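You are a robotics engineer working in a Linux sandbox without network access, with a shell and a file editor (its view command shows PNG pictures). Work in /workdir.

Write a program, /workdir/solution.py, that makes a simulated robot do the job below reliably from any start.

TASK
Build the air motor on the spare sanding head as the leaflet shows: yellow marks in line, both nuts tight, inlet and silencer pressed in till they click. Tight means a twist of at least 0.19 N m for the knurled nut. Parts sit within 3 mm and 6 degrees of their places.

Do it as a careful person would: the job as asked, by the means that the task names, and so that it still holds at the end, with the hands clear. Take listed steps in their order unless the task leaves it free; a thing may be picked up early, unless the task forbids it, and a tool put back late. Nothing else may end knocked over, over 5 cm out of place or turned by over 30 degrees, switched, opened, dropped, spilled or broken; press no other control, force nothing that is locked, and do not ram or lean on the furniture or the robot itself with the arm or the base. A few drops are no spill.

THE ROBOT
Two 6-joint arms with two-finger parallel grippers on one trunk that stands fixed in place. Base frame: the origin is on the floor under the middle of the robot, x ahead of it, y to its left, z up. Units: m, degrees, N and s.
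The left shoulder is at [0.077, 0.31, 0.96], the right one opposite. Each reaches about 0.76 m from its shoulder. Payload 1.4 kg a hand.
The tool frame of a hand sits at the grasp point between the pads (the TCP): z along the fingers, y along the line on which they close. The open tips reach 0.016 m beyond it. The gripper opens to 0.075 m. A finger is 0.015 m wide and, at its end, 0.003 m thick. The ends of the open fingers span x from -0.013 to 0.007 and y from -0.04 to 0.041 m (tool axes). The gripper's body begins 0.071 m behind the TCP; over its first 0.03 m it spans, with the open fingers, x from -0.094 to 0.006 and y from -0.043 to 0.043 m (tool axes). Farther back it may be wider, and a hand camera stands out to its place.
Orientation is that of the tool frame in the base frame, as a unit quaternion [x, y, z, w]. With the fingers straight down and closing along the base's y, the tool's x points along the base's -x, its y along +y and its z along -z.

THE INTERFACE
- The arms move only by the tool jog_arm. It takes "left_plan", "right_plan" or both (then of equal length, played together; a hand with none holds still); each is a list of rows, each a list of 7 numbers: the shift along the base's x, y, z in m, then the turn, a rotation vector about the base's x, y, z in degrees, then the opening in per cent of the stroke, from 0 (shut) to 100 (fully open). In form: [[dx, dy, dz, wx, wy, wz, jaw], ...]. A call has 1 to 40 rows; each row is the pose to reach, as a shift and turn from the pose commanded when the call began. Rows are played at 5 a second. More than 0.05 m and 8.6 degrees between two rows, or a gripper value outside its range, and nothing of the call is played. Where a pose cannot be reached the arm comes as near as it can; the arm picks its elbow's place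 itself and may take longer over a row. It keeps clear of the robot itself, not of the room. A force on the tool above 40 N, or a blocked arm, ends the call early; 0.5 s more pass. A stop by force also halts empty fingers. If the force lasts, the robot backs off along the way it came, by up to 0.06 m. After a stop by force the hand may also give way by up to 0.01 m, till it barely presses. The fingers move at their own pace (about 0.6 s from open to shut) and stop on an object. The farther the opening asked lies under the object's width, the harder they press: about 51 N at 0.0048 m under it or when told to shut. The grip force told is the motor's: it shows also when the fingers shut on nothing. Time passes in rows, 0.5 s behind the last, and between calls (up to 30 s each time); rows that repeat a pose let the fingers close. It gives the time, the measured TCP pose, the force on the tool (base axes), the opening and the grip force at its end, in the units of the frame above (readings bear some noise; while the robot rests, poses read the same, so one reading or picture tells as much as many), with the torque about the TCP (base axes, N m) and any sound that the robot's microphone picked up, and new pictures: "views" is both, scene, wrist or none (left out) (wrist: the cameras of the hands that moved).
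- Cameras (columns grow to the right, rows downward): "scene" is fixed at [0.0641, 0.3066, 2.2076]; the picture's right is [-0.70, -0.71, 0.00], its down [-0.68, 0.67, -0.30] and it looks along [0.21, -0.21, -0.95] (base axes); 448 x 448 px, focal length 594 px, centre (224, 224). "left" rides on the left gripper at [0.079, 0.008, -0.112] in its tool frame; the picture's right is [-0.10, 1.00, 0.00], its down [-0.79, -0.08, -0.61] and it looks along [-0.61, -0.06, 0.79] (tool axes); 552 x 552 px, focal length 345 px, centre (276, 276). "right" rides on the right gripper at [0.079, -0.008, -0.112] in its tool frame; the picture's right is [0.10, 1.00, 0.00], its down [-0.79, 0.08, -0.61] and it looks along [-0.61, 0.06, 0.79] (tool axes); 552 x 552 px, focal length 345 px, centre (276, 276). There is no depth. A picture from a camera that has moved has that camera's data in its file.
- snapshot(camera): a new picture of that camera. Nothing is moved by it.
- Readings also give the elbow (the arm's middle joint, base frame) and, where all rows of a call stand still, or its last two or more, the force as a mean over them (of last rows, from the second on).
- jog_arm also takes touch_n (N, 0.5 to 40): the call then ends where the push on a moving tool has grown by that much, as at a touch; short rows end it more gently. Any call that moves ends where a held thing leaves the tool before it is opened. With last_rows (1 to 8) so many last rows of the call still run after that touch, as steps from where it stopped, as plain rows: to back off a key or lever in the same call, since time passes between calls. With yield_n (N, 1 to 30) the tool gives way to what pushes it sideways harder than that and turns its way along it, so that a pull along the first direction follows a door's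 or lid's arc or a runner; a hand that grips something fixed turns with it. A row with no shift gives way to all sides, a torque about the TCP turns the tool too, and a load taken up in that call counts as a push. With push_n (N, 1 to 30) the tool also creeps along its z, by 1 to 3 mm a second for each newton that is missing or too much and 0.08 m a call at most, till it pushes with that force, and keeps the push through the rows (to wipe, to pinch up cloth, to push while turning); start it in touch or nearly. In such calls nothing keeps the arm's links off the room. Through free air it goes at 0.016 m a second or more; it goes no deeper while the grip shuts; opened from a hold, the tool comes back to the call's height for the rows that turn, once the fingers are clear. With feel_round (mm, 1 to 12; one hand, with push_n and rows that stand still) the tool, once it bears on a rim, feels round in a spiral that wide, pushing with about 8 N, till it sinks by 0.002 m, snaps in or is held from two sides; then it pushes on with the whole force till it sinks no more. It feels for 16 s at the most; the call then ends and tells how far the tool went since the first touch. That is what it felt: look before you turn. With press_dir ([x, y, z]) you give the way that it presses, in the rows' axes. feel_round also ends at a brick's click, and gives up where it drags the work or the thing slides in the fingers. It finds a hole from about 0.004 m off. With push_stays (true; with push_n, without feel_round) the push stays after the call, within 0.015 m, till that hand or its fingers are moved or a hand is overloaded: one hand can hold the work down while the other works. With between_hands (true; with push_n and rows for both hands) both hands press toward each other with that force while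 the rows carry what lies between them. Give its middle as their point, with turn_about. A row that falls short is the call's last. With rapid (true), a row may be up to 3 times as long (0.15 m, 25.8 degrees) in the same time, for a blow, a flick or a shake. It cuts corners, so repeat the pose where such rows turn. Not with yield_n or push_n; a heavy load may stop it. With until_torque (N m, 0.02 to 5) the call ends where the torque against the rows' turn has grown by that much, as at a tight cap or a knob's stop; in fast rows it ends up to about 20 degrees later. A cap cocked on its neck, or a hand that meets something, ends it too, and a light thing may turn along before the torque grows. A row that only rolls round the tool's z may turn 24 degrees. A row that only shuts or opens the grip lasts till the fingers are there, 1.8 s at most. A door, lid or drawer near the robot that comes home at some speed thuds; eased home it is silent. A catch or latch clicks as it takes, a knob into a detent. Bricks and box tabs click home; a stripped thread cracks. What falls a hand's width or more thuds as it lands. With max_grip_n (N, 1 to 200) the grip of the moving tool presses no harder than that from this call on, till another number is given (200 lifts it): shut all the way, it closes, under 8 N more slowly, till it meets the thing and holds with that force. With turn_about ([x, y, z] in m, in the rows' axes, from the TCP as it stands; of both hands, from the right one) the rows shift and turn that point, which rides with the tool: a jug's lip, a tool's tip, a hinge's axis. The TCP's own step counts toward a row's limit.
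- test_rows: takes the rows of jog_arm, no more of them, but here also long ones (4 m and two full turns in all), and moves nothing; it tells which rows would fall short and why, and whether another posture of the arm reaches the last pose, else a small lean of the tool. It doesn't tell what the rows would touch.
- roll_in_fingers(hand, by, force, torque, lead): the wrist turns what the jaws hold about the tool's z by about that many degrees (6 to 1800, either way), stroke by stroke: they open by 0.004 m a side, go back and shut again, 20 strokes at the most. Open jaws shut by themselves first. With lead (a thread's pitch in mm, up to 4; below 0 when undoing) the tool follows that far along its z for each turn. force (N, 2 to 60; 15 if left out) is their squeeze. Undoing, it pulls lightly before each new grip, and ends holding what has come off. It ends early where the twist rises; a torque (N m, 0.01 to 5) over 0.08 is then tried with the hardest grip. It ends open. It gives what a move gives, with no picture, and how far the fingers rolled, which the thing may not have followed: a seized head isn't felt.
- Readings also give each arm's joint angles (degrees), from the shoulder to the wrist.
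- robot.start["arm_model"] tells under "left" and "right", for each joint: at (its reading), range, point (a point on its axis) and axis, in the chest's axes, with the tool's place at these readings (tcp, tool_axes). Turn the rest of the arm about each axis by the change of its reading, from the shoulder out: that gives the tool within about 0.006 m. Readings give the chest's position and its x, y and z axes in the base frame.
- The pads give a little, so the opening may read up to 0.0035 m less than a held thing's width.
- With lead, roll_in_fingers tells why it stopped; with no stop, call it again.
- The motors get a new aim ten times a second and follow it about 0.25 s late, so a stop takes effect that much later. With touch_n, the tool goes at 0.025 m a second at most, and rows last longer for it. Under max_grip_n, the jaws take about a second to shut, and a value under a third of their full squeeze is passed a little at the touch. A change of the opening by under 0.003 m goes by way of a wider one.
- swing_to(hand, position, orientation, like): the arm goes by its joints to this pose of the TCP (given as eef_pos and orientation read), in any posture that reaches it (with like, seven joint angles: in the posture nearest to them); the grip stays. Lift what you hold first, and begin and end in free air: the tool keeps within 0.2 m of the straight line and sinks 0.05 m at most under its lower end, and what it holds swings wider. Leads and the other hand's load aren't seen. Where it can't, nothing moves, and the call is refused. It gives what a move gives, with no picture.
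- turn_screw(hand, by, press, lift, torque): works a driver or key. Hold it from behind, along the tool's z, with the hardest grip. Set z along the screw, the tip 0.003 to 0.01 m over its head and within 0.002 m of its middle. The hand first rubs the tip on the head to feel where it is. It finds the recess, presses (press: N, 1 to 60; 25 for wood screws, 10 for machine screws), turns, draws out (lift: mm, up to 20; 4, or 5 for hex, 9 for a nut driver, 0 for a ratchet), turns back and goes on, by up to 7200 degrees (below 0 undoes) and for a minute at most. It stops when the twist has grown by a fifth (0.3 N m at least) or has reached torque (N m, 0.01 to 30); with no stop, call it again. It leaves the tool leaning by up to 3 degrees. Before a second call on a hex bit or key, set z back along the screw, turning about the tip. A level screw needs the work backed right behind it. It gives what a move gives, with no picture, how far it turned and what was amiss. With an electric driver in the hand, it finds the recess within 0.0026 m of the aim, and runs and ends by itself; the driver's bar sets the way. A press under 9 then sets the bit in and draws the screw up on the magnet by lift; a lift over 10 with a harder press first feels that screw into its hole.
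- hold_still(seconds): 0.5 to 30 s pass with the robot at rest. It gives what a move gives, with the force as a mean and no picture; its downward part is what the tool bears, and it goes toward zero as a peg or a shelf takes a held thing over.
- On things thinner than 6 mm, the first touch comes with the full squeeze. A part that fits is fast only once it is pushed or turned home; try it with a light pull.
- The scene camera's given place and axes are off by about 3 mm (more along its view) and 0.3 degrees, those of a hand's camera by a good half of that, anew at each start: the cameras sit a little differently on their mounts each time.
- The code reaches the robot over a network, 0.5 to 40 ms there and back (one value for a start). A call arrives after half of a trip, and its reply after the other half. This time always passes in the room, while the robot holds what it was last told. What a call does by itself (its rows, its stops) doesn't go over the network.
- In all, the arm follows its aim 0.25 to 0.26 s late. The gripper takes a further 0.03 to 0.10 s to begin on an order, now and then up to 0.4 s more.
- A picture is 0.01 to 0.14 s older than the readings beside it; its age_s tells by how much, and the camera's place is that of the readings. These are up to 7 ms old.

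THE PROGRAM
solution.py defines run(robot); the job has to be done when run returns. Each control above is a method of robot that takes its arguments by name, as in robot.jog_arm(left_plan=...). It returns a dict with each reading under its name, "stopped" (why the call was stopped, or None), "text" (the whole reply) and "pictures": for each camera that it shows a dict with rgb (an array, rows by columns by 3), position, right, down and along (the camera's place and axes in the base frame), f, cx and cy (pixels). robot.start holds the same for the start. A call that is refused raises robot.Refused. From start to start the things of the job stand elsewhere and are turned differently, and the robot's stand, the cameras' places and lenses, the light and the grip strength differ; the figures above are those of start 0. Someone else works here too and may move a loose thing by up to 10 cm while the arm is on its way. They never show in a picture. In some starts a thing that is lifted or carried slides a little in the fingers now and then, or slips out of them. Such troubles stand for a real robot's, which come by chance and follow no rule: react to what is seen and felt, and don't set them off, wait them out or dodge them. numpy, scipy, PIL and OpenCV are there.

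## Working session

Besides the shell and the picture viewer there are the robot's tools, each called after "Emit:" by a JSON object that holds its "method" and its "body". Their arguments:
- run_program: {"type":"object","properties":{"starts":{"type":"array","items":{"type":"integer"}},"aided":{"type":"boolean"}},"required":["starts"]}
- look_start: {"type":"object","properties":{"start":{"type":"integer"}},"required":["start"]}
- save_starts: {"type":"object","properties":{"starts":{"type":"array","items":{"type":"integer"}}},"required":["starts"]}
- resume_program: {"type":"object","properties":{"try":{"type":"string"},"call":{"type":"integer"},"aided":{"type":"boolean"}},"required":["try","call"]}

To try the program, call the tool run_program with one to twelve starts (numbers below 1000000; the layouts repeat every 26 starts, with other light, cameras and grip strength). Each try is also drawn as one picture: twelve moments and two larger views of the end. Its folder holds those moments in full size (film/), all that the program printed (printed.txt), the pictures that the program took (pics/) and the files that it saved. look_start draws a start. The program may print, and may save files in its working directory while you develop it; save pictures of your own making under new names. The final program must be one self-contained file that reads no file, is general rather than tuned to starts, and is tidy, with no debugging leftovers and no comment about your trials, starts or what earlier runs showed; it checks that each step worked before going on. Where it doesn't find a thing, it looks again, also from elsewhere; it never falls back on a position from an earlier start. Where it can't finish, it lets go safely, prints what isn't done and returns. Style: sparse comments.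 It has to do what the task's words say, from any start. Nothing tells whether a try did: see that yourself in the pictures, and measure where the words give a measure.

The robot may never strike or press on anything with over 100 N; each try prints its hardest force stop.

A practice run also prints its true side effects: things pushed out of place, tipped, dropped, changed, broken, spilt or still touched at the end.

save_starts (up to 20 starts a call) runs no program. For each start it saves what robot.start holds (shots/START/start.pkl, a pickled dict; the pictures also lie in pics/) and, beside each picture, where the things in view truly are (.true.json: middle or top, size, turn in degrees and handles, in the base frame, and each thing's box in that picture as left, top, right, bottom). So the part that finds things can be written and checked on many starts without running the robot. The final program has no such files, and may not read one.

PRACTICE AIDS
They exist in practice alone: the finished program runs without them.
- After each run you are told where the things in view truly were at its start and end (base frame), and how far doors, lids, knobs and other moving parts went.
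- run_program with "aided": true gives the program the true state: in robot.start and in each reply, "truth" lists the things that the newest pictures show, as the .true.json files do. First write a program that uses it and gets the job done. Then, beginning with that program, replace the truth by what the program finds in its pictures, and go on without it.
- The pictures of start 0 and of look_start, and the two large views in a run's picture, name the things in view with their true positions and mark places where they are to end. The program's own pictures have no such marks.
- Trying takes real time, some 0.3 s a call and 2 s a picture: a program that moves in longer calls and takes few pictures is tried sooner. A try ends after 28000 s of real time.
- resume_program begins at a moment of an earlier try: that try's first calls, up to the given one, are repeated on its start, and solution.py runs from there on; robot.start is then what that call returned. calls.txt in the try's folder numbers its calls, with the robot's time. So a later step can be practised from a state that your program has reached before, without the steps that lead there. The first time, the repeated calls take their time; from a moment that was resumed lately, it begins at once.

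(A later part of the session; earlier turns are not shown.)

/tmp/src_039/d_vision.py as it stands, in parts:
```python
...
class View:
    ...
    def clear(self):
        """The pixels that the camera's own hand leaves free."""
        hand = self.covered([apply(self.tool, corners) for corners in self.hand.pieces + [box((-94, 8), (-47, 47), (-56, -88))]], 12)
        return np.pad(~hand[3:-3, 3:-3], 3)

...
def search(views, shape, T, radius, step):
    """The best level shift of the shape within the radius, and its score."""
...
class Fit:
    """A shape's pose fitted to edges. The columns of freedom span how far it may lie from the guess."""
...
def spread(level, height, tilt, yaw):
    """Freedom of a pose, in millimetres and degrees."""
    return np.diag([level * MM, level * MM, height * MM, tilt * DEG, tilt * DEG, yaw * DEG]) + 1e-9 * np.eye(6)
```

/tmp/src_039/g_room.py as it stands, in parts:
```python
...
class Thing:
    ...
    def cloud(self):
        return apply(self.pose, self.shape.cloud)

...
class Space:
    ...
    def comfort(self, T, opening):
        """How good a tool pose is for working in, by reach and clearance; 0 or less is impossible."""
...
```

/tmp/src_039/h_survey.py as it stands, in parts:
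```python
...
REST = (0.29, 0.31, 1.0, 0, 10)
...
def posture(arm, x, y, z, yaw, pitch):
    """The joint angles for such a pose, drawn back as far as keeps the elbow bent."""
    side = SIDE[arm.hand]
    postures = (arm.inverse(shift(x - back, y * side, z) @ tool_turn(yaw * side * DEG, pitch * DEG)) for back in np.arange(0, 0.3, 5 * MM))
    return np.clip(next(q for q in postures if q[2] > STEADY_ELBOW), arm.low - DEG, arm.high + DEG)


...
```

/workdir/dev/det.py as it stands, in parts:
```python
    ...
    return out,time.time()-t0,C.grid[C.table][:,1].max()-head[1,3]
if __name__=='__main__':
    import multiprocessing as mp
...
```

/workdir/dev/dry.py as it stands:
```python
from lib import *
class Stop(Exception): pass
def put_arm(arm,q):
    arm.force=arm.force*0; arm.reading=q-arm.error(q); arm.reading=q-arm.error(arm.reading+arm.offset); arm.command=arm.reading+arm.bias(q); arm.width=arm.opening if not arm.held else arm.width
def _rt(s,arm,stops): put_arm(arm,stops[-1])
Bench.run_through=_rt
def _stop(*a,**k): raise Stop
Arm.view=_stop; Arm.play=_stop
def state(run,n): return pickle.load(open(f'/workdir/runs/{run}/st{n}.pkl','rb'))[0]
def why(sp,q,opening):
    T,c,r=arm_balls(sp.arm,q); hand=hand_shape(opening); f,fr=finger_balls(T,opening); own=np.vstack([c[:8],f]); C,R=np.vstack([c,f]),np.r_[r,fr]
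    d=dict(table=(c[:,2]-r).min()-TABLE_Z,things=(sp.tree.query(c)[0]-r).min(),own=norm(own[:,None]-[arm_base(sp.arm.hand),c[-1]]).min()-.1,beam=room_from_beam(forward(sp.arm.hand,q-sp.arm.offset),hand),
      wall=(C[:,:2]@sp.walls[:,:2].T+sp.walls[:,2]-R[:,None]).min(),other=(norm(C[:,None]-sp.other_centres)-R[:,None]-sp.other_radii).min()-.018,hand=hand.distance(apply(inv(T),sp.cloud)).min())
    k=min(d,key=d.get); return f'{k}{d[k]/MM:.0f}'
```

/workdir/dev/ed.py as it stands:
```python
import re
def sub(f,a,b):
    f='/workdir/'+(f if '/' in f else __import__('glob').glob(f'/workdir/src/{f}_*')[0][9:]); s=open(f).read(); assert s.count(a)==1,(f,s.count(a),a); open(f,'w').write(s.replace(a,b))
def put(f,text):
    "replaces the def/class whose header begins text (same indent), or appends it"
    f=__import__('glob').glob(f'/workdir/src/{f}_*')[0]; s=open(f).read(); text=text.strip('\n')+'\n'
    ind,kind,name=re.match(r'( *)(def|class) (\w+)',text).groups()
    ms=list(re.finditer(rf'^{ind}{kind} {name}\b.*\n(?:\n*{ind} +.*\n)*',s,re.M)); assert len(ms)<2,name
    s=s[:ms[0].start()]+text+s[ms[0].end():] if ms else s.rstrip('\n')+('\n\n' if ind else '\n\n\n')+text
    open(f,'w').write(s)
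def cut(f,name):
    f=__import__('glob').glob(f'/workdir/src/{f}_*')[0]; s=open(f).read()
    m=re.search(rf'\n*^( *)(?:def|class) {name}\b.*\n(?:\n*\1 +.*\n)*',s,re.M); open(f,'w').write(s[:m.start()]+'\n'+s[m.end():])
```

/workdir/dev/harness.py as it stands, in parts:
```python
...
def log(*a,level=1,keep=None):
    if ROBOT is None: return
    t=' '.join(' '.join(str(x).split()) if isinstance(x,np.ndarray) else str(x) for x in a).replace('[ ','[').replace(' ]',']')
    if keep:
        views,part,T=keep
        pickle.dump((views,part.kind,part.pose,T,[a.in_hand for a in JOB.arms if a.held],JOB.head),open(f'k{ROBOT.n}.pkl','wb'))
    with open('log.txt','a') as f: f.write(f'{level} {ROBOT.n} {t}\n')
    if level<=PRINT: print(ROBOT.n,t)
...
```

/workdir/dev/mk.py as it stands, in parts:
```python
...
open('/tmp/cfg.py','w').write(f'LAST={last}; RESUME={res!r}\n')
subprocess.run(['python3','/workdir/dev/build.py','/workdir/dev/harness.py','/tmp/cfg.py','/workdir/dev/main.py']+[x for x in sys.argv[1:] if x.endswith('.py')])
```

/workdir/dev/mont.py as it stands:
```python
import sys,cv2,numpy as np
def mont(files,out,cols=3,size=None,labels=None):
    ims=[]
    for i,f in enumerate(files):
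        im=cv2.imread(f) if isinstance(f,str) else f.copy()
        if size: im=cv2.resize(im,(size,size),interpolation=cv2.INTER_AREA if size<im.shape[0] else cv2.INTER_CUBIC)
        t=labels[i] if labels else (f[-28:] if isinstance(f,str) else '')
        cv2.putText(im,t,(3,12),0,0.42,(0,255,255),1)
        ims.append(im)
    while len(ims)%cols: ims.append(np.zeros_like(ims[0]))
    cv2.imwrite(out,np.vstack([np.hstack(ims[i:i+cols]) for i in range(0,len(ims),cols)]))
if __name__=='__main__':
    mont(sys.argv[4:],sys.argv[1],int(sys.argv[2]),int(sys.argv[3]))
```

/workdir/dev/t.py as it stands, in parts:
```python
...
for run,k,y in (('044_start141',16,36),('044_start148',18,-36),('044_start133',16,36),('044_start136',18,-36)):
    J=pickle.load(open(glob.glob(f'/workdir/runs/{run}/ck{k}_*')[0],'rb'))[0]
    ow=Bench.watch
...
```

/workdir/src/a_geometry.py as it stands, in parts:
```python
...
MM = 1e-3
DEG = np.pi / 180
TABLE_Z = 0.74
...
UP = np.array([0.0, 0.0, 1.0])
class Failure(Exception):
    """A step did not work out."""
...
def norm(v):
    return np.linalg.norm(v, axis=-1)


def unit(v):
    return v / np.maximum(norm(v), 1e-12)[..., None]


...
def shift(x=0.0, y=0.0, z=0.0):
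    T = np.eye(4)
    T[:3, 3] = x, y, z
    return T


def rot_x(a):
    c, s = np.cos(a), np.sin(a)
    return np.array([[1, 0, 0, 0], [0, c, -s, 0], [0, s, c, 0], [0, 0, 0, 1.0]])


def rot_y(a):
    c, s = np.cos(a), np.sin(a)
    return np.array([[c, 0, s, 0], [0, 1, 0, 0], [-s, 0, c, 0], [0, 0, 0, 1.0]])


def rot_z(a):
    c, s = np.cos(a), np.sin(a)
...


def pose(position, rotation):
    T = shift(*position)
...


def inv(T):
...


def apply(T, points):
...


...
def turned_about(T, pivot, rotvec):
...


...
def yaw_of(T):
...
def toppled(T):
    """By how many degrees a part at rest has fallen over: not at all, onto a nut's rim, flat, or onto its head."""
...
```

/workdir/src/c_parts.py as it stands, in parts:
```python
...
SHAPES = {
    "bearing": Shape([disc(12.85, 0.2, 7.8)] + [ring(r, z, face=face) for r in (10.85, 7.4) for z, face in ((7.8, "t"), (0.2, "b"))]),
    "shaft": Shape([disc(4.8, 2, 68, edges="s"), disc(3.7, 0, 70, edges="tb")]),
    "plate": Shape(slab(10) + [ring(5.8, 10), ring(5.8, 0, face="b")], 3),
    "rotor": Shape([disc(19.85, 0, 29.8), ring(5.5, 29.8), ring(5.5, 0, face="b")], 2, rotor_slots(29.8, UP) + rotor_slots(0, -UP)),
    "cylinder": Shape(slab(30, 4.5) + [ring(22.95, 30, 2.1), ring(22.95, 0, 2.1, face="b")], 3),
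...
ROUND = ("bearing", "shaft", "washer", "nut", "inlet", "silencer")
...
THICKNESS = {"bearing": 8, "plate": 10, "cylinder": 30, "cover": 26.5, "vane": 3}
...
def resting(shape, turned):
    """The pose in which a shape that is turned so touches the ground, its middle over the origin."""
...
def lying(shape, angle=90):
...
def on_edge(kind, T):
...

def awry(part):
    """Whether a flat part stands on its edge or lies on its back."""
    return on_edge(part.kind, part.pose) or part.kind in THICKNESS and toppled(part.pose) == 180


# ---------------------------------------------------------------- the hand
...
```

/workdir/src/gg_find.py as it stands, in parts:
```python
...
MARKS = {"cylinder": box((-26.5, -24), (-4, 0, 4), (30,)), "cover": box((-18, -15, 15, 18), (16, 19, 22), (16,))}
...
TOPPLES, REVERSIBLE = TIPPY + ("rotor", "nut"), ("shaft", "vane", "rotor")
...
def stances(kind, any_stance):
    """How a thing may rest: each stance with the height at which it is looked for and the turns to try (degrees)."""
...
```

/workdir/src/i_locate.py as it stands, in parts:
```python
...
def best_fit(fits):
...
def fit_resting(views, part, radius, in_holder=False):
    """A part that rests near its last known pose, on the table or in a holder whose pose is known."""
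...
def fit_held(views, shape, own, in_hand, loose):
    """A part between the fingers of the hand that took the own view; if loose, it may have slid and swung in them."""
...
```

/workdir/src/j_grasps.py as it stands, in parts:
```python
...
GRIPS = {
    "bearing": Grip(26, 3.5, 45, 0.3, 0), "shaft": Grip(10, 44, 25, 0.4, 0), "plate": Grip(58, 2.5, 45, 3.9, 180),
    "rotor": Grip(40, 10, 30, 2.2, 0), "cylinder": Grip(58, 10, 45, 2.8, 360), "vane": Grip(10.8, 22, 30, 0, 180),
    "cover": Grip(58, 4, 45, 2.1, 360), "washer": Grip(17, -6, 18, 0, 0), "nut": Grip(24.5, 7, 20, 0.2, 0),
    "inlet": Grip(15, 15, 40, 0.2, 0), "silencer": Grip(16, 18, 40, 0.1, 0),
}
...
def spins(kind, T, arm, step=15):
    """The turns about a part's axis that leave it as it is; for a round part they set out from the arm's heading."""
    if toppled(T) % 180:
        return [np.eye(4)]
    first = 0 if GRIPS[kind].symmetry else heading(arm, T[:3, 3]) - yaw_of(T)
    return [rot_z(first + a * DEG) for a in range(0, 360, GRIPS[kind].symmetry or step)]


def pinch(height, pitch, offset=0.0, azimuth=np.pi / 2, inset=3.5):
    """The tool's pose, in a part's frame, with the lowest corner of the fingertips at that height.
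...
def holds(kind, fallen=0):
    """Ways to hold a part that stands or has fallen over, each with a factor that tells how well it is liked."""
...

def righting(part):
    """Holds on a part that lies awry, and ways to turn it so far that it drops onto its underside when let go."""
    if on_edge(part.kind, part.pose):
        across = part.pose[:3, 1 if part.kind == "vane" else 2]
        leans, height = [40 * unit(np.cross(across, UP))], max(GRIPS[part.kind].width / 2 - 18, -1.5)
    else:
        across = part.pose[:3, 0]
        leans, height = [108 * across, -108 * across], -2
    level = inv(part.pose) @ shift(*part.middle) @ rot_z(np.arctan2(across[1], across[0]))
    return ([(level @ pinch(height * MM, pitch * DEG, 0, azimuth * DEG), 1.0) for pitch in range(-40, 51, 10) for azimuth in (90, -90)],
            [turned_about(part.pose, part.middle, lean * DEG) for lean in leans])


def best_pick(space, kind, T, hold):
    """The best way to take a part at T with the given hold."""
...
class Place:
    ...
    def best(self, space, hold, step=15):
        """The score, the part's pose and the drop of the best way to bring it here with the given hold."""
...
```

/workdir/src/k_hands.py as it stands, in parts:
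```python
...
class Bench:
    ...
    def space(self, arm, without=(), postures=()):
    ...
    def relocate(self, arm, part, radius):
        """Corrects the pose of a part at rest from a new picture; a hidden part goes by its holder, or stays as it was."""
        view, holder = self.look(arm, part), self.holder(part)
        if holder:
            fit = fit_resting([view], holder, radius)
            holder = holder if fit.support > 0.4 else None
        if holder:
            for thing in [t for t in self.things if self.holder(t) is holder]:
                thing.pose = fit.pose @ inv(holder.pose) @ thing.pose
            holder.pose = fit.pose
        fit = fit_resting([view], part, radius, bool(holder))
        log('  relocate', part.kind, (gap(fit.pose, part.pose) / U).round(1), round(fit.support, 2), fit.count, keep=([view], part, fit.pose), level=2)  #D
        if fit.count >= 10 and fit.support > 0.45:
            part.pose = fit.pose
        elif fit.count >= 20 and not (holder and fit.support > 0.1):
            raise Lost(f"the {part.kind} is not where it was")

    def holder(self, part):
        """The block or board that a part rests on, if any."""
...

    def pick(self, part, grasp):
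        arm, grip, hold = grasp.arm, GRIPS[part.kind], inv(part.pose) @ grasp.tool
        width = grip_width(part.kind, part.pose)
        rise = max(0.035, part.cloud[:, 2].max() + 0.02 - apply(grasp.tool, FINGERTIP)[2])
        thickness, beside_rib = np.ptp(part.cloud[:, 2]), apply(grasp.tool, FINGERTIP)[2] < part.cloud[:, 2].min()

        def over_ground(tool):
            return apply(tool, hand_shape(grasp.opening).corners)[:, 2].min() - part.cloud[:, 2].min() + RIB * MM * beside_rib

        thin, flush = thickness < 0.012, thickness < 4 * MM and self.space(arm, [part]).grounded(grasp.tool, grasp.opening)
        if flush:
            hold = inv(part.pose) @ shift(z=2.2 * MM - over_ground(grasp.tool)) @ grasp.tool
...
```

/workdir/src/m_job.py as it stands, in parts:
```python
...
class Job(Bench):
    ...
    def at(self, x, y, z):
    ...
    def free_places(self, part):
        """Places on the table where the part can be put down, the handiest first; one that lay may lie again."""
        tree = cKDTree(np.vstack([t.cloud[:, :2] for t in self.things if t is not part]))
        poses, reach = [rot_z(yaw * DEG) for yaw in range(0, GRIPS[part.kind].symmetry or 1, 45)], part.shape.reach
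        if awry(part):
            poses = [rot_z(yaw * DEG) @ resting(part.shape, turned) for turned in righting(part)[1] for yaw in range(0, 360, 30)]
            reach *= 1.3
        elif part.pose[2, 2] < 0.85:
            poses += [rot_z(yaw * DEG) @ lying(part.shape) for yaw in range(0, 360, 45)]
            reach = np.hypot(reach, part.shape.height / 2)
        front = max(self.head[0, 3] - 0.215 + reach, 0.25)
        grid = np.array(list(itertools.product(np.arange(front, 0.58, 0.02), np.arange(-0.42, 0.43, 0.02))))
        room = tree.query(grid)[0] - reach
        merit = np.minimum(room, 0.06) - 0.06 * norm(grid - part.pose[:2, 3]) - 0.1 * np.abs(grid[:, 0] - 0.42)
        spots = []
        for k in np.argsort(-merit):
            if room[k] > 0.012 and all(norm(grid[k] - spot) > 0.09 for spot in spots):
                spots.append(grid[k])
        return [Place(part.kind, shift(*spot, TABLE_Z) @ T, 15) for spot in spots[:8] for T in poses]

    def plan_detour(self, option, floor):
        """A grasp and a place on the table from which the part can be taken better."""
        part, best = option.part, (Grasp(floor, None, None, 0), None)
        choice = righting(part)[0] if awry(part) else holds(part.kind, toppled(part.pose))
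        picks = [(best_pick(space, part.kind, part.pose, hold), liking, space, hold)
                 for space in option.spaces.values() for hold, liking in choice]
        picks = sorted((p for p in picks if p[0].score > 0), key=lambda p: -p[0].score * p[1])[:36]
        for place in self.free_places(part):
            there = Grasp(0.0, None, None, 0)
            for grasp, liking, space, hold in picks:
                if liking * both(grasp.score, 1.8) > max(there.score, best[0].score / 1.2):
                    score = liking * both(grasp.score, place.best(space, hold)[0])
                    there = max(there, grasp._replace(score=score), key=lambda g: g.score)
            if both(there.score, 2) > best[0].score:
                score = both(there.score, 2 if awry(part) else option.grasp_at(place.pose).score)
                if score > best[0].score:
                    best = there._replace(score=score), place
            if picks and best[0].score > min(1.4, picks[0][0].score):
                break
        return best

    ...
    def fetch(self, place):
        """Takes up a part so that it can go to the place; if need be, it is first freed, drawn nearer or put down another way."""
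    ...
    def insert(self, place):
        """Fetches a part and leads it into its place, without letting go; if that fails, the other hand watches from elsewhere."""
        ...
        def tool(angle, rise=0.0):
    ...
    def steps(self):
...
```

```bash
cd /workdir/dev; python3 - <<'E'
import sys; sys.path.insert(0,'/workdir/dev')
from ed import *
put('i','''
def fit_holder(view, holder, radius):
    """The block or the board, which stand flat on the table."""
    level = shift(*holder.pose[:2, 3], TABLE_Z) @ rot_z(yaw_of(holder.pose))
    starts = [search([view], holder.shape, level @ rot_z(a * DEG), radius, max(0.5 * MM, radius / 16))[0]
              for a in ((-4, 0, 4) if radius > 8 * MM else (0,))]
    freedom = spread(radius / MM / 2, 0.8, 0.3, 4)
    return best_fit(Fit([view], holder.shape, level, freedom, (4, 3, 2, 1.5), start) for start in starts + [holder.pose])
''')
sub('k','fit = fit_resting([view], holder, radius)','fit = fit_holder(view, holder, radius)')
E
python3 vz.py 044 039 | cut -c1-200
```

```text
133 s z1.0>1.1 | v z-0.5>0.6 y1 | v z0.2>0.6 y1 | v z0.1>0.6 y1 | v z-0.7>0.3 y0 | v z-0.7>-0.8 y0 | w z0.7>0.7 | w z1.4>1.0
135 s z0.9>1.1 | v z-1.8>-0.1 y1 | v z-1.2>-0.1 y0 | v z-0.8>-0.4 y0 | v z-1.0>-0.1 y0 | v z-0.4>-0.2 y0 | w z0.9>0.6 | w z0.1>0.3
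136 s z3.0>-0.3 | v z-0.6>0.7 y1 | v z-0.4>0.2 y1 | v z-0.8>0.0 y1 | v z-0.4>0.8 y1 | v z-0.4>-0.4 y2 | w z-0.9>-0.7 | w z-0.4>-0.4
137 s z1.5>0.6 | v z0.9>1.2 y1 | v z0.5>1.7 y1 | v z0.8>1.2 y1 | v z0.7>1.4 y1 | v z0.9>1.0 y2 | w z1.8>1.6 | w z1.3>1.3
138 s z0.3>-0.4 | v z1.2>1.7 y-0 | v z0.7>0.7 y-0 | v z0.3>0.7 y-1 | v z0.4>1.3 y0 | v z0.0>1.2 y1 | w z0.3>0.2 | w z0.2>0.2
139 s z2.2>0.4 | v z0.3>1.2 y0 | v z0.7>1.1 y0 | v z0.2>0.5 y0 | v z0.7>1.2 y0 | v z0.8>0.8 y1 | w z0.8>0.8 | w z0.7>0.5
140 s z4.5>0.6 | v z4.9>1.1 y-1 | v z5.0>1.3 y-1 | v z3.7>1.0 y-1 | v z1.0>1.0 y-0 | v z0.3>1.0 y-1 | v z0.1>1.6 y-0 | w z0.2>0.2 | w z-0.1>-0.2
141 s z2.2>1.5 | v z1.1>-0.5 y1 | v z-0.7>-0.3 y1 | v z-1.0>0.4 y1 | v z-1.2>0.4 y1 | v z-1.5>-0.9 y1 | w z0.2>0.1 | w z-0.5>0.0
148 s z-1.5>-1.0 | v z-0.1>0.9 y1 | v z0.4>1.3 y0 | v z0.3>0.8 y0 | v z0.3>0.9 y0 | v z0.5>0.3 y1 | w z0.4>0.4 | w z0.7>0.6
151 s z1.5>0.9 | v z-0.4>0.6 y-0 | v z-0.1>0.5 y-0 | v z0.2>0.3 y-0 | v z-0.0>0.0 y0 | v z0.3>0.3 y0 | w z0.2>0.1 | w z0.2>0.2
153 s z-0.2>1.5 | v z-1.2>-0.9 y-0 | v z-1.2>-0.4 y-0 | v z-1.2>-0.2 y-0 | v z-1.1>0.0 y-0 | v z-1.2>-0.4 y0 | w z1.1>0.9 | w z1.1>1.1
155 s z1.9>1.8 | v z-0.5>0.6 y0 | v z-0.4>0.2 y0 | v z-0.4>0.1 y1 | v z-0.7>-0.1 y1 | v z-0.8>0.2 y1 | w z0.2>0.3 | w z1.0>0.9
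108 s z1.8>2.3 | v z0.9>1.6 y-1 | v z0.6>1.0 y-0 | v z0.9>1.4 y-0 | v z0.9>0.9 y0 | v z1.0>0.7 y0 | w z0.3>0.4 | w z-0.3>-0.2
117 s z2.5>-1.3 | v z-0.9>0.1 y1 | v z-0.8>0.1 y-1 | v z-0.7>-0.0 y1 | v z-0.7>0.8 y0 | v z-0.6>0.2 y1 | w z0.6>0.4 | w z0.4>0.4
118 s z2.8>0.1 | v z-0.2>1.2 y1 | v z0.3>0.9 y1 | v z0.0>0.5 y1 | v z-0.1>0.8 y1 | v z-0.4>-0.2 y1 | w z1.3>1.3 | w z1.0>1.0
119 s z1.8>-0.9 | v z-0.9>0.4 y0 | v z-0.4>0.2 y-0 | v z-0.5>0.1 y0 | v z-0.3>0.6 y0 | v z0.1>0.2 y0 | w z0.6>0.5 | w z0.1>0.1
120 s z3.0>0.3 | v z0.7>1.8 y-1 | v z0.9>1.3 y-1 | v z0.9>1.2 y-1 | v z0.7>1.2 y-1 | v z1.0>1.4 y-0 | w z1.6>1.6 | w z1.2>1.3
121 s z3.4>-0.4 | v z-0.6>0.5 y0 | v z-0.2>0.5 y0 | v z-0.5>0.8 y1 | v z0.0>0.7 y0 | v z-0.2>1.1 y1 | w z0.2>0.1 | w z0.1>0.1
123 s z-1.2>-1.1 | v z-0.3>0.6 y1 | v z-0.3>1.2 y0 | v z-0.6>0.4 y0 | v z0.2>1.1 y0 | v z-0.4>0.6 y0 | w z-0.1>-0.0 | w z1.4>0.9
124 s z2.0>-0.5 | v z-0.3>0.2 y-1 | v z-0.4>0.8 y-1 | v z-0.3>-0.0 y-1 | v z0.8>1.0 y-1 | v z-0.8>1.6 y7 | v z5.5>3.7 y-19 | v z5.9>4.8 y-85
126 s z0.5>-0.8
128 s z2.9>-0.6 | v z0.2>1.4 y0 | v z-0.2>0.8 y-0 | v z-0.5>0.1 y-0 | v z-0.3>0.3 y-0 | v z-0.1>0.3 y0 | w z2.2>2.1 | w z1.7>1.5
131 s z-0.6>-0.6 | v z0.1>1.2 y0 | v z0.0>1.1 y0 | v z0.2>1.4 y0 | v z-0.2>1.0 y0 | v z-0.4>1.0 y0 | w z0.7>0.6 | w z0.5>0.3
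132 s z-0.3>-0.6 | v z-1.5>-0.2 y-1 | v z-1.2>-0.2 y-0 | v z-1.3>-0.7 y-0 | v z-1.2>-0.5 y-0 | v z-1.4>-0.6 y0 | w z-1.0>-1.0 | w z-1.2>-1.1
vane [2.06 3.05 1.25 9.24] [ 8.2 20.3  5.9 88.6]
vane [1.9  2.79 1.01 8.07] [ 4.8 18.8  4.8 85. ]
washer [5.59 1.08 0.9  0.  ] [12.6  3.1  2.2  0. ]
washer [5.62 1.07 0.81 0.  ] [12.7  3.   2.1  0. ]
shaft [3.89 2.06 2.11 0.  ] [6.9 5.  4.5 0. ]
shaft [2.54 1.89 1.01 0.  ] [5.4 4.4 2.3 0. ]
```

```bash
cd /workdir/dev; grep -n "grip_width\|THICKNESS" ../src/*.py; sed -n 1,60p ../src/a_geometry.py; grep -n "def tool_turn" -A5 ../src/*.py; cat ../src/jj_rake.py
```

```text
../src/c_parts.py:54:THICKNESS = {"bearing": 8, "plate": 10, "cylinder": 30, "cover": 26.5, "vane": 3}
../src/c_parts.py:69:    return kind in THICKNESS and abs(T[2, 0]) > 0.6
../src/c_parts.py:74:    return on_edge(part.kind, part.pose) or part.kind in THICKNESS and toppled(part.pose) == 180
../src/gg_find.py:65:    if kind == "vane" or kind in THICKNESS and any_stance:
../src/j_grasps.py:16:def grip_width(kind, T):
../src/j_grasps.py:17:    return MM * (THICKNESS[kind] if on_edge(kind, T) else GRIPS[kind].width)
../src/j_grasps.py:87:    best, width = Grasp(0.0, space.arm, None, 0), grip_width(kind, T)
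../src/j_grasps.py:120:        opening = grip_width(self.kind, self.pose)
../src/k_hands.py:78:        width = grip_width(part.kind, part.pose)
../src/k_hands.py:239:        space, width = self.space(arm), grip_width(part.kind, part.pose)
../src/m_job.py:91:        if arm.held and arm.width < grip_width(arm.held.kind, arm.held.pose) - 5 * MM:
"""Builds the air motor on the sanding head, step by step as the leaflet shows."""
import collections
import contextlib
import functools
import itertools

import cv2
import numpy as np
from scipy.spatial import ConvexHull, cKDTree
from scipy.spatial.transform import Rotation

cv2.setNumThreads(1)

MM = 1e-3
DEG = np.pi / 180
TABLE_Z = 0.74
NUT_LEAN = 50.6
SIDE = {"left": 1, "right": -1}
UP = np.array([0.0, 0.0, 1.0])


class Failure(Exception):
    """A step did not work out."""


class Lost(Failure):
    """A part is not where it should be."""


# ---------------------------------------------------------------- geometry

def norm(v):
    return np.linalg.norm(v, axis=-1)


def unit(v):
    return v / np.maximum(norm(v), 1e-12)[..., None]


def wrap(angle, period=2 * np.pi):
    return (angle + period / 2) % period - period / 2


def shift(x=0.0, y=0.0, z=0.0):
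    T = np.eye(4)
    T[:3, 3] = x, y, z
    return T


def rot_x(a):
    c, s = np.cos(a), np.sin(a)
    return np.array([[1, 0, 0, 0], [0, c, -s, 0], [0, s, c, 0], [0, 0, 0, 1.0]])


def rot_y(a):
    c, s = np.cos(a), np.sin(a)
    return np.array([[c, 0, s, 0], [0, 1, 0, 0], [-s, 0, c, 0], [0, 0, 0, 1.0]])


def rot_z(a):
../src/h_survey.py:10:def tool_turn(yaw, pitch):
../src/h_survey.py-11-    return rot_z(yaw) @ rot_y(-pitch) @ DOWN
../src/h_survey.py-12-
../src/h_survey.py-13-
../src/h_survey.py-14-def posture(arm, x, y, z, yaw, pitch):
../src/h_survey.py-15-    """The joint angles for such a pose, drawn back as far as keeps the elbow bent."""
# ---------------------------------------------------------------- drawing far parts nearer

RAKE_REACH, RAKE_GAP, SUPPORT_RADIUS = 0.762, 9 * MM, 0.035


def graspable(space, kind, T, floor):
    return any(liking * best_pick(space, kind, T, hold).score > floor for hold, liking in holds(kind, toppled(T)))


def rake_goal(space, part, room):
    """The nearest pose in which the part can be grasped, with a clear lane to it; None if there is no such lane."""
    here, half_width = part.pose[:3, 3], GRIPS[part.kind].width / 2 * MM
    for step in sorted(box(range(-200, 41, 15), range(-195, 200, 15), (0,)), key=norm):
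        T = shift(*(here + step)) @ rot_z(heading(space.arm, here + step) + np.pi / 2)
        if (distance_from(space.arm, here + step) < 0.635 and room(here + np.outer(np.linspace(0.2, 1, 9), step)) > half_width + 0.012
                and room(apply(T, part.shape.cloud[::9])) > 0.015 and graspable(space, part.kind, T, 1.0)):
            return T
    return None


def pulls(arm, part, goal, room):
    """Straight pulls (from, to) against the part's rims; those come first that slide it nearest to the goal."""
    outline, normals = part.shape.solids[0].outline(9 * MM)
    hooks = [(point, normal, 0.06) for point, normal in zip(outline, normals)]
    for bore in (p for p in part.shape.prisms if not p.solid and p.radius > 0.02 and p.z0 > 0):
        hooks += [(point, -normal, 0.12) for point, normal in zip(*bore.outline(6 * MM))]
    found, out = [], unit((part.pose[:3, 3] - arm_base(arm.hand)) * [1, 1, 0])
    tightest = min(0.01, room(apply(part.pose, outline)) - MM)
    for (point, normal, longest), angle in itertools.product(hooks, (-20, 0, 20)):
        T, start = part.pose, apply(part.pose, point + RAKE_GAP * normal)
        way = -(T @ rot_z(angle * DEG))[:3, :3] @ normal
        if way @ out > (0.3 if GRIPS[part.kind].symmetry else -0.6) or distance_from(arm, start) > RAKE_REACH:
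            continue
        for length in np.arange(5 * MM, longest, 5 * MM):
            lever = T[:3, :3] @ point
            step = 5 * MM * (SUPPORT_RADIUS ** 2 * way + lever * (lever @ way)) / (SUPPORT_RADIUS ** 2 + lever @ lever)
            T = nudged(T, np.r_[step, np.cross(lever, step) / SUPPORT_RADIUS ** 2])
            if way @ T[:3, :3] @ normal > -0.85 or room(apply(T, outline)) < tightest:
                break
            left = np.hypot(flat_distance(T, goal), 0.05 * wrap(yaw_of(T) - yaw_of(goal), np.pi) * bool(GRIPS[part.kind].symmetry))
            found.append((left, start, start + (RAKE_GAP + length) * way))
            pulls.ends[(*found[-1][2],)] = T  #D
    return [pull[1:] for pull in sorted(found, key=lambda pull: pull[0])]
pulls.ends = {}  #D


def rake_hold(space, points):
    """How the hand, lying on its side, reaches the far points with shut fingers as steeply as it can; None if it cannot."""
    best = 0.0, None
    for pitch, side, yaw in itertools.product(range(30, 71, 5), (1, -1), (12, -5, 30)):
        hold = tool_turn(heading(space.arm, points[0]) - side * yaw * DEG, pitch * DEG) @ rot_z(side * np.pi / 2) @ shift(*-FINGERTIP)
        postures = [space.arm.inverse(shift(*point) @ hold) for point in points]
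        score = min(STEADY_ELBOW, *(q[2] for q in postures)) / DEG - pitch / 5
        if score > best[0] and min(map(space.arm.margin, postures)) > 0:
            clear = min(space.clearance(q, 0, footing=True) for q in postures)
            best = max(best, ((score + 20 * min(clear - 1.2, 0)) * (clear > 0.5), hold), key=lambda option: option[0])
    return best[1]
```

```bash
cd /workdir/dev; python3 - <<'E'
import sys; sys.path.insert(0,'/workdir/dev')
from ed import *
sub('c','THICKNESS = {"bearing": 8, "plate": 10, "cylinder": 30, "cover": 26.5, "vane": 3}','FLAT = ("bearing", "plate", "cylinder", "cover", "vane")')
sub('c','return kind in THICKNESS and','return kind in FLAT and')
sub('c','part.kind in THICKNESS and','part.kind in FLAT and')
sub('gg','kind in THICKNESS and','kind in FLAT and')
put('j','''
def grip_width(kind, hold):
    """How wide a part is along the line on which the fingers close."""
    axis = np.abs(hold[:3, 1]).argmax()
    return np.ptp(SHAPES[kind].cloud[:, axis]) if axis == 2 or (kind, axis) == ("vane", 1) else GRIPS[kind].width * MM
''')
sub('j','grip_width(kind, T)\n    for spin','grip_width(kind, hold)\n    for spin')
sub('j','grip_width(self.kind, self.pose)','grip_width(self.kind, hold)')
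sub('k','width = grip_width(part.kind, part.pose)\n        rise','width = grip_width(part.kind, hold)\n        rise')
sub('k','self.space(arm), grip_width(part.kind, part.pose)','self.space(arm), grip_width(part.kind, inv(carried))')
sub('m','grip_width(arm.held.kind, arm.held.pose)','grip_width(arm.held.kind, inv(arm.in_hand))')
sub('j','''def righting(part):''','''def holds_by_the_ends(part):
    """Ways to take a part that lies on its side by its two ends, which serve only to put it down elsewhere."""
    if toppled(part.pose) != 90 or part.kind not in TOPPLES or part.shape.height > 0.06:
        return []
    level = inv(part.pose) @ shift(*part.middle) @ rot_z(np.arctan2(part.pose[1, 2], part.pose[0, 2]))
    depth = min(6 * MM, max(0.3 * np.ptp(part.cloud[:, 2]), 1.3 * MM))
    return [(level @ pinch(-depth, pitch * DEG, 0, azimuth * DEG), 0.6) for pitch in range(-30, 46, 10) for azimuth in (90, -90)]


def righting(part):''')
sub('m','''        choice = righting(part)[0] if awry(part) else holds(part.kind, toppled(part.pose))
''','''        choice = (righting(part)[0] if awry(part) else holds(part.kind, toppled(part.pose))) + holds_by_the_ends(part)
''')
E
ls -d ../runs/*start128 ../runs/*start155; cat > t1.py <<'E'
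from dry import *
import lib
lib.log=lambda *a,**k: print(*a)
for k in SHAPES: print(k,(np.ptp(SHAPES[k].cloud,axis=0)/MM).round(1),end='; ')
print()
def tryit(J,step):
    t=time.time()
    try: [*J.steps().values()][step]()
    except Stop: print('  ok',round(time.time()-t))
    except Failure as e: print('  FAIL',e,round(time.time()-t))
def load(run,k):
    J=pickle.load(open(glob.glob(f'/workdir/runs/{run}/ck{k}_*')[0],'rb'))[0]
    for a in J.arms: put_arm(a,posture(a,*REST))
    return J
if __name__=='__main__':
  for stance in (resting(SHAPES['vane'],rot_y(90*DEG)),rot_z(np.pi/2)@lying(SHAPES['vane'])):
    J=load('039_start128',9); v=[t for t in J.things if t.kind=='vane' and not t.built][0]
    v.pose=shift(.586,.485,.758)@rot_z(-82*DEG)@stance; tryit(J,9)
  for z in (138,139,145):
    J=load('044_start155',17); v=[t for t in J.things if t.kind=='nut' and not t.built][0]
    v.pose=J.at(0,-36,z)@lying(v.shape,180); tryit(J,17)
  for z in (133,138):
    J=load('044_start155',17); v=[t for t in J.things if t.kind=='nut' and not t.built][0]
    v.pose=J.at(0,-36,z); tryit(J,17)
E
python3 t1.py
```

```text
../runs/039_start128
../runs/044_start155
bearing [25.5 25.5  7.6]; shaft [ 9.4  9.4 70. ]; plate [57.6 93.6  9.8]; rotor [39.5 39.5 29.8]; cylinder [57.6 93.6 29.8]; vane [10.6  2.9 29.8]; cover [57.6 93.6 26.4]; washer [16.8 16.8  1.8]; nut [23.9 23.9 18. ]; inlet [14.5 14.5 43.8]; silencer [15.6 15.6 47.7]; block [170. 100.  28.]; board [200.  90.  21.]; leaflet [302. 420.   1.]; 
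  FAIL the vane cannot be moved out of the way 0
DETOUR vane [0.584 0.5   0.759] [0.37 0.43] 90 left 0.88
  ok 0
  FAIL no grasp takes the nut to its place 2
  FAIL no grasp takes the nut to its place 2
  FAIL no hand reaches the place of the nut 1
FETCH nut [ 0.491 -0.087  0.873] right 1.86 pitch 25
  ok 1
FETCH nut [ 0.491 -0.087  0.878] right 1.64 pitch 25
  ok 1
```

```bash
cd /workdir/dev; python3 - <<'E'
import sys; sys.path.insert(0,'/workdir/dev')
from ed import *
sub('j','''        leans, height = [40 * unit(np.cross(across, UP))], max(GRIPS[part.kind].width / 2 - 18, -1.5)
''','''        leans = np.outer((40, -40)[:1 + (part.kind not in MARKS)], unit(np.cross(across, UP)))
        height = max(GRIPS[part.kind].width / 2 - 18, -1.5)
''')
E
cat > t2.py <<'E'
from t1 import *
J=load('039_start128',9); v=[t for t in J.things if t.kind=='vane' and not t.built][0]
v.pose=shift(.586,.485,.758)@rot_z(-82*DEG)@resting(SHAPES['vane'],rot_y(90*DEG)); tryit(J,9)
for T in (shift(.35,-.2,.74),shift(.55,-.25,.74),shift(.65,-.3,.74),None):
    J=load('044_start155',17); v=[t for t in J.things if t.kind=='nut' and not t.built][0]
    v.pose=(J.at(0,-36,138) if T is None else T)@lying(v.shape,180); tryit(J,17)
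    for a in J.arms:
        sp=J.space(a,[v]); print(a.hand,[round(float(best_pick(sp,'nut',v.pose,h).score),1) for h,_ in holds('nut',180)][::2])
for a in J.arms:
    sp=J.space(a,[v]); P=J.free_places(v); print(a.hand,[round(float(max(p.best(sp,h)[0] for p in P)),1) for h,_ in holds('nut',180)][::2])
E
python3 t2.py
```

```text
bearing [25.5 25.5  7.6]; shaft [ 9.4  9.4 70. ]; plate [57.6 93.6  9.8]; rotor [39.5 39.5 29.8]; cylinder [57.6 93.6 29.8]; vane [10.6  2.9 29.8]; cover [57.6 93.6 26.4]; washer [16.8 16.8  1.8]; nut [23.9 23.9 18. ]; inlet [14.5 14.5 43.8]; silencer [15.6 15.6 47.7]; block [170. 100.  28.]; board [200.  90.  21.]; leaflet [302. 420.   1.]; 
ASIDE vane [0.584 0.5   0.763] [0.42 0.33] left 1.02
  ok 0
  FAIL no grasp takes the nut to its place 2
left [0.0, 0.0, 0.0, 0.0, 0.0, 0.0, 0.0, 0.0, 0.0, 0.0, 0.0, 0.0, 0.3, 1.1, 1.7, 1.9, 1.3]
right [1.2, 1.4, 1.6, 1.6, 1.9, 1.9, 2.0, 2.0, 2.0, 1.9, 1.7, 1.4, 1.3, 1.3, 1.3, 1.3, 0.8]
  FAIL no grasp takes the nut to its place 2
left [0.0, 0.0, 0.0, 0.0, 0.0, 0.0, 0.0, 0.0, 0.0, 0.0, 0.0, 0.0, 0.0, 0.0, 0.0, 0.0, 0.0]
right [0.0, 0.2, 0.9, 1.8, 1.8, 1.8, 1.8, 1.7, 1.7, 1.7, 1.9, 2.0, 2.0, 2.0, 2.0, 1.9, 1.3]
  FAIL no grasp takes the nut to its place 1
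left [0.0, 0.0, 0.0, 0.0, 0.0, 0.0, 0.0, 0.0, 0.0, 0.0, 0.0, 0.0, 0.0, 0.0, 0.0, 0.0, 0.0]
right [0.5, 0.5, 0.4, 0.0, 0.0, 0.0, 0.0, 0.0, 0.0, 0.0, 0.0, 0.0, 0.9, 1.5, 1.8, 1.9, 1.3]
  FAIL no grasp takes the nut to its place 2
left [0.3, 0.0, 0.0, 0.0, 0.0, 0.0, 0.0, 0.0, 0.0, 0.0, 0.0, 0.0, 0.0, 0.4, 1.3, 1.8, 1.9]
right [1.9, 1.9, 1.9, 1.8, 1.8, 1.7, 1.6, 1.2, 0.8, 1.1, 1.7, 1.9, 1.9, 2.0, 2.0, 2.0, 2.0]
left [0.0, 0.0, 0.0, 0.0, 0.0, 0.0, 0.0, 0.0, 0.0, 0.0, 0.0, 0.0, 0.0, 0.0, 0.0, 0.0, 0.0]
right [0.0, 0.0, 0.0, 0.0, 0.0, 0.0, 0.0, 0.0, 0.0, 0.0, 0.0, 0.0, 0.0, 0.0, 0.0, 0.0, 0.0]
```

```bash
cd /workdir/dev; cat > t3.py <<'E'
from lib import *
FL=shift(z=.018)@rot_x(np.pi); S=SHAPES['nut']
def both_ways(views,own,in_hand):
    a=fit_held(views,S,own,in_hand,True); res=[a]
    for dz in (18,23):
        res.append(fit_held(views,S,own,inv(own.tool)@a.pose@shift(z=dz*MM)@rot_x(np.pi),True))
    return res
for d in sorted(glob.glob('/workdir/runs/044_*'))+sorted(glob.glob('/workdir/runs/039_*')):
    out=[]; 
    for l in open(d+'/log.txt'):
        w=l.split()
        if len(w)<3: continue
        if w[2]=='STEP': step=int(w[3]); new=True
        if w[2]=='held' and step in(15,17) and new:
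            new=False; views,kind,P,T,ih,_=pickle.load(open(f'{d}/k{w[1]}.pkl','rb'))
            own=min(views,key=lambda v:norm(v.tool[:3,3]-T[:3,3]))
            out.append(' '.join(f'{f.support:.2f}/{f.merit:.0f}' for f in both_ways(views,own,ih[0])))
    print(d[-3:],' | '.join(out),flush=True)
E
python3 t3.py
```

```text
133 0.76/38 0.72/27 0.72/27 | 0.70/32 0.65/21 0.69/26
135 0.73/37 0.60/19 0.58/18 | 0.72/35 0.51/9 0.53/13
136 0.84/26 0.61/13 0.62/14 | 0.92/25 0.60/12 0.62/14
137 0.75/44 0.56/16 0.57/18 | 0.74/40 0.66/25 0.67/27
138 0.76/41 0.62/21 0.61/21 | 0.67/35 0.56/17 0.56/17
139 0.78/44 0.61/19 0.62/21 | 0.65/29 0.61/19 0.61/20
140 0.78/45 0.57/16 0.57/17 | 0.68/35 0.59/19 0.60/21
141 0.72/36 0.66/29 0.68/31 | 0.70/38 0.58/23 0.60/26
148 0.88/61 0.68/29 0.67/29 | 0.75/41 0.74/37 0.71/34
151 0.81/44 0.62/19 0.64/21 | 0.76/44 0.61/21 0.59/20
153 0.83/47 0.68/26 0.69/28 | 0.77/44 0.68/28 0.68/29
155 0.76/46 0.61/22 0.62/23 | 0.83/56 0.59/20 0.58/19
108 0.82/46 0.72/27 0.69/26 | 0.73/39 0.73/32 0.73/33
117 0.75/43 0.53/13 0.54/14 | 0.75/41 0.56/15 0.56/16
118 0.80/42 0.67/22 0.65/21 | 0.77/42 0.74/33 0.72/31
119 0.82/48 0.72/29 0.71/29 | 0.82/47 0.66/23 0.66/24
120 0.66/29 0.57/14 0.56/14 | 0.69/33 0.55/14 0.55/15
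121 0.77/43 0.55/14 0.57/17 | 0.72/39 0.62/21 0.64/25
123 0.74/40 0.52/12 0.52/12 | 0.67/35 0.61/22 0.62/23
124 
126 
128 0.80/46 0.67/25 0.69/27 | 0.85/58 0.70/31 0.69/31
131 0.88/34 0.76/20 0.72/19 | 0.83/24 0.60/13 0.60/13
132 0.81/48 0.77/36 0.76/36 | 0.88/55 0.81/40 0.81/40
```

```bash
cd /workdir/dev; python3 - <<'E'
import sys; sys.path.insert(0,'/workdir/dev')
from ed import *
put('c','''
def awry(part):
    """Whether a flat part stands on its edge, or it or a nut lies on its back."""
    return on_edge(part.kind, part.pose) or part.kind in (*FLAT, "nut") and toppled(part.pose) == 180
''')
sub('j','''        leans, height = [108 * across, -108 * across], -2
''','''        leans, height = np.outer((1, -1), across) * (73 if part.kind == "nut" else 108), -2
''')
sub('k','''    def pick(self, part, grasp):
''','''    def pick(self, part, grasp):
        if part.kind in ROUND and toppled(part.pose) == 180:
            part.pose = part.pose @ rot_z(np.arctan2(*(grasp.tool[:3, 1] @ part.pose[:3, 1::-1])))
''')
E
python3 t2.py | grep -v "^left\|^right"
```

```text
bearing [25.5 25.5  7.6]; shaft [ 9.4  9.4 70. ]; plate [57.6 93.6  9.8]; rotor [39.5 39.5 29.8]; cylinder [57.6 93.6 29.8]; vane [10.6  2.9 29.8]; cover [57.6 93.6 26.4]; washer [16.8 16.8  1.8]; nut [23.9 23.9 18. ]; inlet [14.5 14.5 43.8]; silencer [15.6 15.6 47.7]; block [170. 100.  28.]; board [200.  90.  21.]; leaflet [302. 420.   1.]; 
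ASIDE vane [0.584 0.5   0.763] [0.42 0.33] left 1.02
  ok 0
ASIDE nut [ 0.35  -0.2    0.758] [ 0.41 -0.25] right 1.89
  ok 1
ASIDE nut [ 0.55  -0.25   0.758] [ 0.43 -0.25] right 1.55
  ok 1
ASIDE nut [ 0.65  -0.3    0.758] [ 0.43 -0.25] right 1.55
  ok 1
ASIDE nut [ 0.491 -0.087  0.896] [ 0.43 -0.25] right 1.98
  ok 1
```

```bash
cd /workdir/dev; cat > mc.py <<'E'
"mc.py seed count [kinds]: dry runs of fetch for dropped parts"
from dry import *
import lib
def load(run,k):
    J=pickle.load(open(glob.glob(f'{run}/ck{k}_*')[0],'rb'))[0]
    for a in J.arms: put_arm(a,posture(a,*REST))
    return J
TR=[]
def _log(*a,**k):
    if a[0] in('ASIDE','DETOUR','FETCH','RAKE'): TR.append(a[0][0]+str(a[4] if a[0]=='FETCH' else '' if a[0]=='RAKE' else a[-1]))
lib.log=_log
def pick(s,part,grasp):
    if part.kind in ROUND and toppled(part.pose) == 180: part.pose = part.pose @ rot_z(np.arctan2(*(grasp.tool[:3, 1] @ part.pose[:3, 1::-1])))
    a=grasp.arm; a.held=part; a.in_hand=inv(grasp.tool)@part.pose
def put_down(s,arm,place):
    part=arm.held; seat=place.best(s.space(arm),inv(arm.in_hand),5)[1]
    if seat is None: raise Failure('put down')
    if awry(part):
        mid=apply(seat,part.shape.height/2*UP); best=None
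        for st,_,_ in stances(part.kind,True)+([(lying(part.shape,-90),0,0)] if part.kind=='vane' else []):
            up=st[2,:3]; 
            for u in ([up] if part.kind not in ROUND else [rot_z(a)[:3,:3]@up for a in np.arange(0,6.28,.05)]):
                w=seat[:3,:3]@u
                if not(on_edge(part.kind,st)) and (best is None or w[2]>best[2]): best=w
        T=turned_about(seat,mid,unit(np.cross(best,UP))*np.arccos(min(best[2],1)))
        if part.kind in ROUND and toppled(T)%180 or part.kind=='vane': T=rot_z(np.arctan2(T[1,2],T[0,2])+np.pi/2)@lying(part.shape,toppled(T))
        seat=shift(*mid[:2],TABLE_Z)@resting(part.shape,T)
    part.pose=seat; arm.held=None
    if awry(part): raise Failure('still awry')
    rev(part)
def rev(t):
    if t.kind in REVERSIBLE and t.pose[:2, 2] @ (t.pose[:2, 3] - [0, np.copysign(0.2, t.pose[1, 3])]) < -MM: t.pose = t.pose @ shift(z=t.shape.height) @ rot_y(np.pi)
Job.pick=pick; Job.put_down=put_down
def insert(s,place): s.fetch(place); raise Stop
Job.insert=insert
STEP=dict(bearing=(0,11),shaft=(1,),plate=(2,10),rotor=(3,),cylinder=(4,),vane=(9,),cover=(12,),washer=(14,),nut=(17,),inlet=(19,),silencer=(20,))
def case(rng,kind):
    run=rng.choice(sorted(glob.glob('/workdir/runs/044_*'))); step=STEP[kind][-1]; J=load(run,step)
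    part=[t for t in J.things if t.kind==kind and not t.built][0]; S=stances(kind,True); st=S[rng.integers(len(S))][0]
    tree=cKDTree(np.vstack([t.cloud[:,:2] for t in J.things if t is not part])); home=part.pose[:2,3].copy()
    while 1:
        p=home+(J.head[:2,3]-home)*rng.choice([0,1,rng.random()])+rng.normal(0,.06,2)
        part.pose=shift(*p,TABLE_Z)@rot_z(rng.random()*6.28)@st
        if tree.query(part.cloud[:,:2])[0].min()>.005 and p[0]>J.head[0,3]-.21: break
    rev(part); return run,step,J,part
if __name__=='__main__':
  for kind in sys.argv[3:] or STEP:
    n=0
    for i in range(int(sys.argv[1]),int(sys.argv[2])):
        run,step,J,part=case(np.random.default_rng(i),kind); TR.clear(); T=part.pose.copy()
        try: [*J.steps().values()][step]()
        except Stop: n+=1
        except Failure as e: print('  ',i,run[-3:],kind,T[:2,3].round(3),(T[:2,3]-J.head[:2,3]).round(2),toppled(T),'axis',round(np.arctan2(T[1,2],T[0,2])/DEG),*TR,e,flush=True)
    print(kind,n,flush=True)
E
(BG=1 python3 mc.py 0 20 bearing shaft plate rotor cylinder vane > /tmp/mc1.txt 2>&1 &) ; time python3 mc.py 0 20 cover washer nut inlet silencer; cat /tmp/mc1.txt
```

```text
   4 148 cover [ 0.476 -0.244] [ 0.09 -0.19] 180 axis 45 the cover cannot be moved out of the way
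   5 148 cover [ 0.513 -0.236] [ 0.12 -0.19] 180 axis -67 the cover cannot be moved out of the way
   9 139 cover [ 0.52  -0.413] [ 0.03 -0.41] 180 axis 110 the cover cannot be moved out of the way
   14 135 cover [ 0.433 -0.274] [-0.01 -0.17] 180 axis -101 the cover cannot be moved out of the way
   17 148 cover [ 0.506 -0.257] [ 0.12 -0.21] 180 axis -17 the cover cannot be moved out of the way
cover 15
washer 20
   4 148 nut [ 0.476 -0.31 ] [ 0.09 -0.26] 180 axis 45 A1.95 put down
   5 148 nut [ 0.481 -0.448] [ 0.09 -0.4 ] 180 axis 153 A1.77 put down
   7 155 nut [ 0.869 -0.435] [ 0.38 -0.38] 50.6 axis 78 no grasp takes the nut to its place
   9 139 nut [ 0.345 -0.281] [-0.14 -0.28] 180 axis -121 A1.95 put down
   10 151 nut [ 0.386 -0.438] [-0.1  -0.34] 180 axis -152 A1.96 put down
   17 148 nut [ 0.445 -0.173] [ 0.06 -0.12] 180 axis -151 A1.94 put down
   19 141 nut [ 0.19  -0.104] [-0.2 -0. ] 90 axis -120 no grasp takes the nut to its place
nut 13
   1 139 inlet [ 0.715 -0.284] [ 0.23 -0.28] 90 axis -80 no grasp takes the inlet to its place
   9 139 inlet [ 0.735 -0.24 ] [ 0.25 -0.24] 90 axis -121 no grasp takes the inlet to its place
inlet 18
   1 139 silencer [0.619 0.029] [0.13 0.03] 90 axis -76 no grasp takes the silencer to its place
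silencer 19
bearing 20
   1 139 shaft [0.661 0.405] [0.17 0.41] 90 axis -46 no grasp takes the shaft to its place
   6 139 shaft [0.595 0.086] [0.11 0.09] 90 axis 42 no grasp takes the shaft to its place
   7 155 shaft [0.67  0.213] [0.18 0.26] 90 axis 78 no grasp takes the shaft to its place
shaft 17
   7 155 plate [0.626 0.086] [0.14 0.14] 90 axis 168 the plate cannot be moved out of the way
   10 151 plate [0.612 0.029] [0.13 0.13] 90 axis -16 the plate cannot be moved out of the way
   19 141 plate [0.199 0.047] [-0.19  0.15] 0 axis 0 no grasp takes the plate to its place
plate 17
rotor 20
real	1m25.313s
user	1m24.446s
sys	0m0.099s
```

```bash
cd /workdir/dev; tail -12 /tmp/mc1.txt; python3 - <<'E'
import sys; sys.path.insert(0,'/workdir/dev')
from ed import *
sub('j','''        return [np.eye(4)]
    first''','''        return [np.eye(4)] + [rot_z(np.pi)] * (kind == "nut")
    first''')
E
cat > t4.py <<'E'
from mc import *
run,step,J,part=case(np.random.default_rng(4),'cover')
a=J.arms[1]; sp=J.space(a,[part]); H=righting(part)[0]; P=J.free_places(part)
print([round(float(best_pick(sp,'cover',part.pose,h).score),1) for h,_ in H])
print([round(float(max(p.best(sp,h)[0] for p in P)),1) for h,_ in H])
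for z in (.02,.035,.05,.07):
  print(z,[(p,round(float(max(sp.comfort(shift(x,-.35,TABLE_Z)@pinch(z,p*DEG,0,yaw*DEG),.06) for x in np.arange(.25,.7,.03) for yaw in range(-180,180,15))),1)) for p in (-70,-60,-50,-40,50,60,70,80)])
E
python3 t4.py
```

```text
   6 139 shaft [0.595 0.086] [0.11 0.09] 90 axis 42 no grasp takes the shaft to its place
   7 155 shaft [0.67  0.213] [0.18 0.26] 90 axis 78 no grasp takes the shaft to its place
shaft 17
   7 155 plate [0.626 0.086] [0.14 0.14] 90 axis 168 the plate cannot be moved out of the way
   10 151 plate [0.612 0.029] [0.13 0.13] 90 axis -16 the plate cannot be moved out of the way
   19 141 plate [0.199 0.047] [-0.19  0.15] 0 axis 0 no grasp takes the plate to its place
plate 17
rotor 20
   4 148 cylinder [0.437 0.171] [0.05 0.22] 180 axis -96 the cylinder cannot be moved out of the way
   5 148 cylinder [0.342 0.111] [-0.05  0.16] 180 axis -127 the cylinder cannot be moved out of the way
   13 153 cylinder [0.434 0.146] [-0.   0.2] 180 axis 107 the cylinder cannot be moved out of the way
   14 135 cylinder [0.456 0.107] [0.01 0.21] 180 axis 53 the cylinder cannot be moved out of the way
[0.0, 0.0, 0.0, 0.0, 0.0, 0.4, 0.0, 1.7, 0.0, 2.0, 0.0, 2.0, 0.0, 2.0, 0.0, 1.9, 0.0, 0.1, 0.0, 0.0]
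[0.0, 0.0, 0.0, 0.0, 0.0, 0.0, 0.0, 0.0, 0.0, 0.0, 0.0, 0.0, 0.0, 0.0, 0.0, 0.0, 0.0, 0.0, 0.5, 0.5]
0.02 [(-70, -1.0), (-60, -0.9), (-50, 0.0), (-40, 1.9), (50, 1.7), (60, -0.5), (70, -1.0), (80, -1.0)]
0.035 [(-70, -1.0), (-60, -0.2), (-50, 1.6), (-40, 2.0), (50, 2.0), (60, 0.3), (70, -0.9), (80, -1.0)]
0.05 [(-70, -0.3), (-60, 1.2), (-50, 1.9), (-40, 2.0), (50, 2.0), (60, 1.9), (70, -0.3), (80, -1.0)]
0.07 [(-70, 1.5), (-60, 1.9), (-50, 2.0), (-40, 2.0), (50, 2.0), (60, 2.0), (70, 1.1), (80, -0.7)]
```

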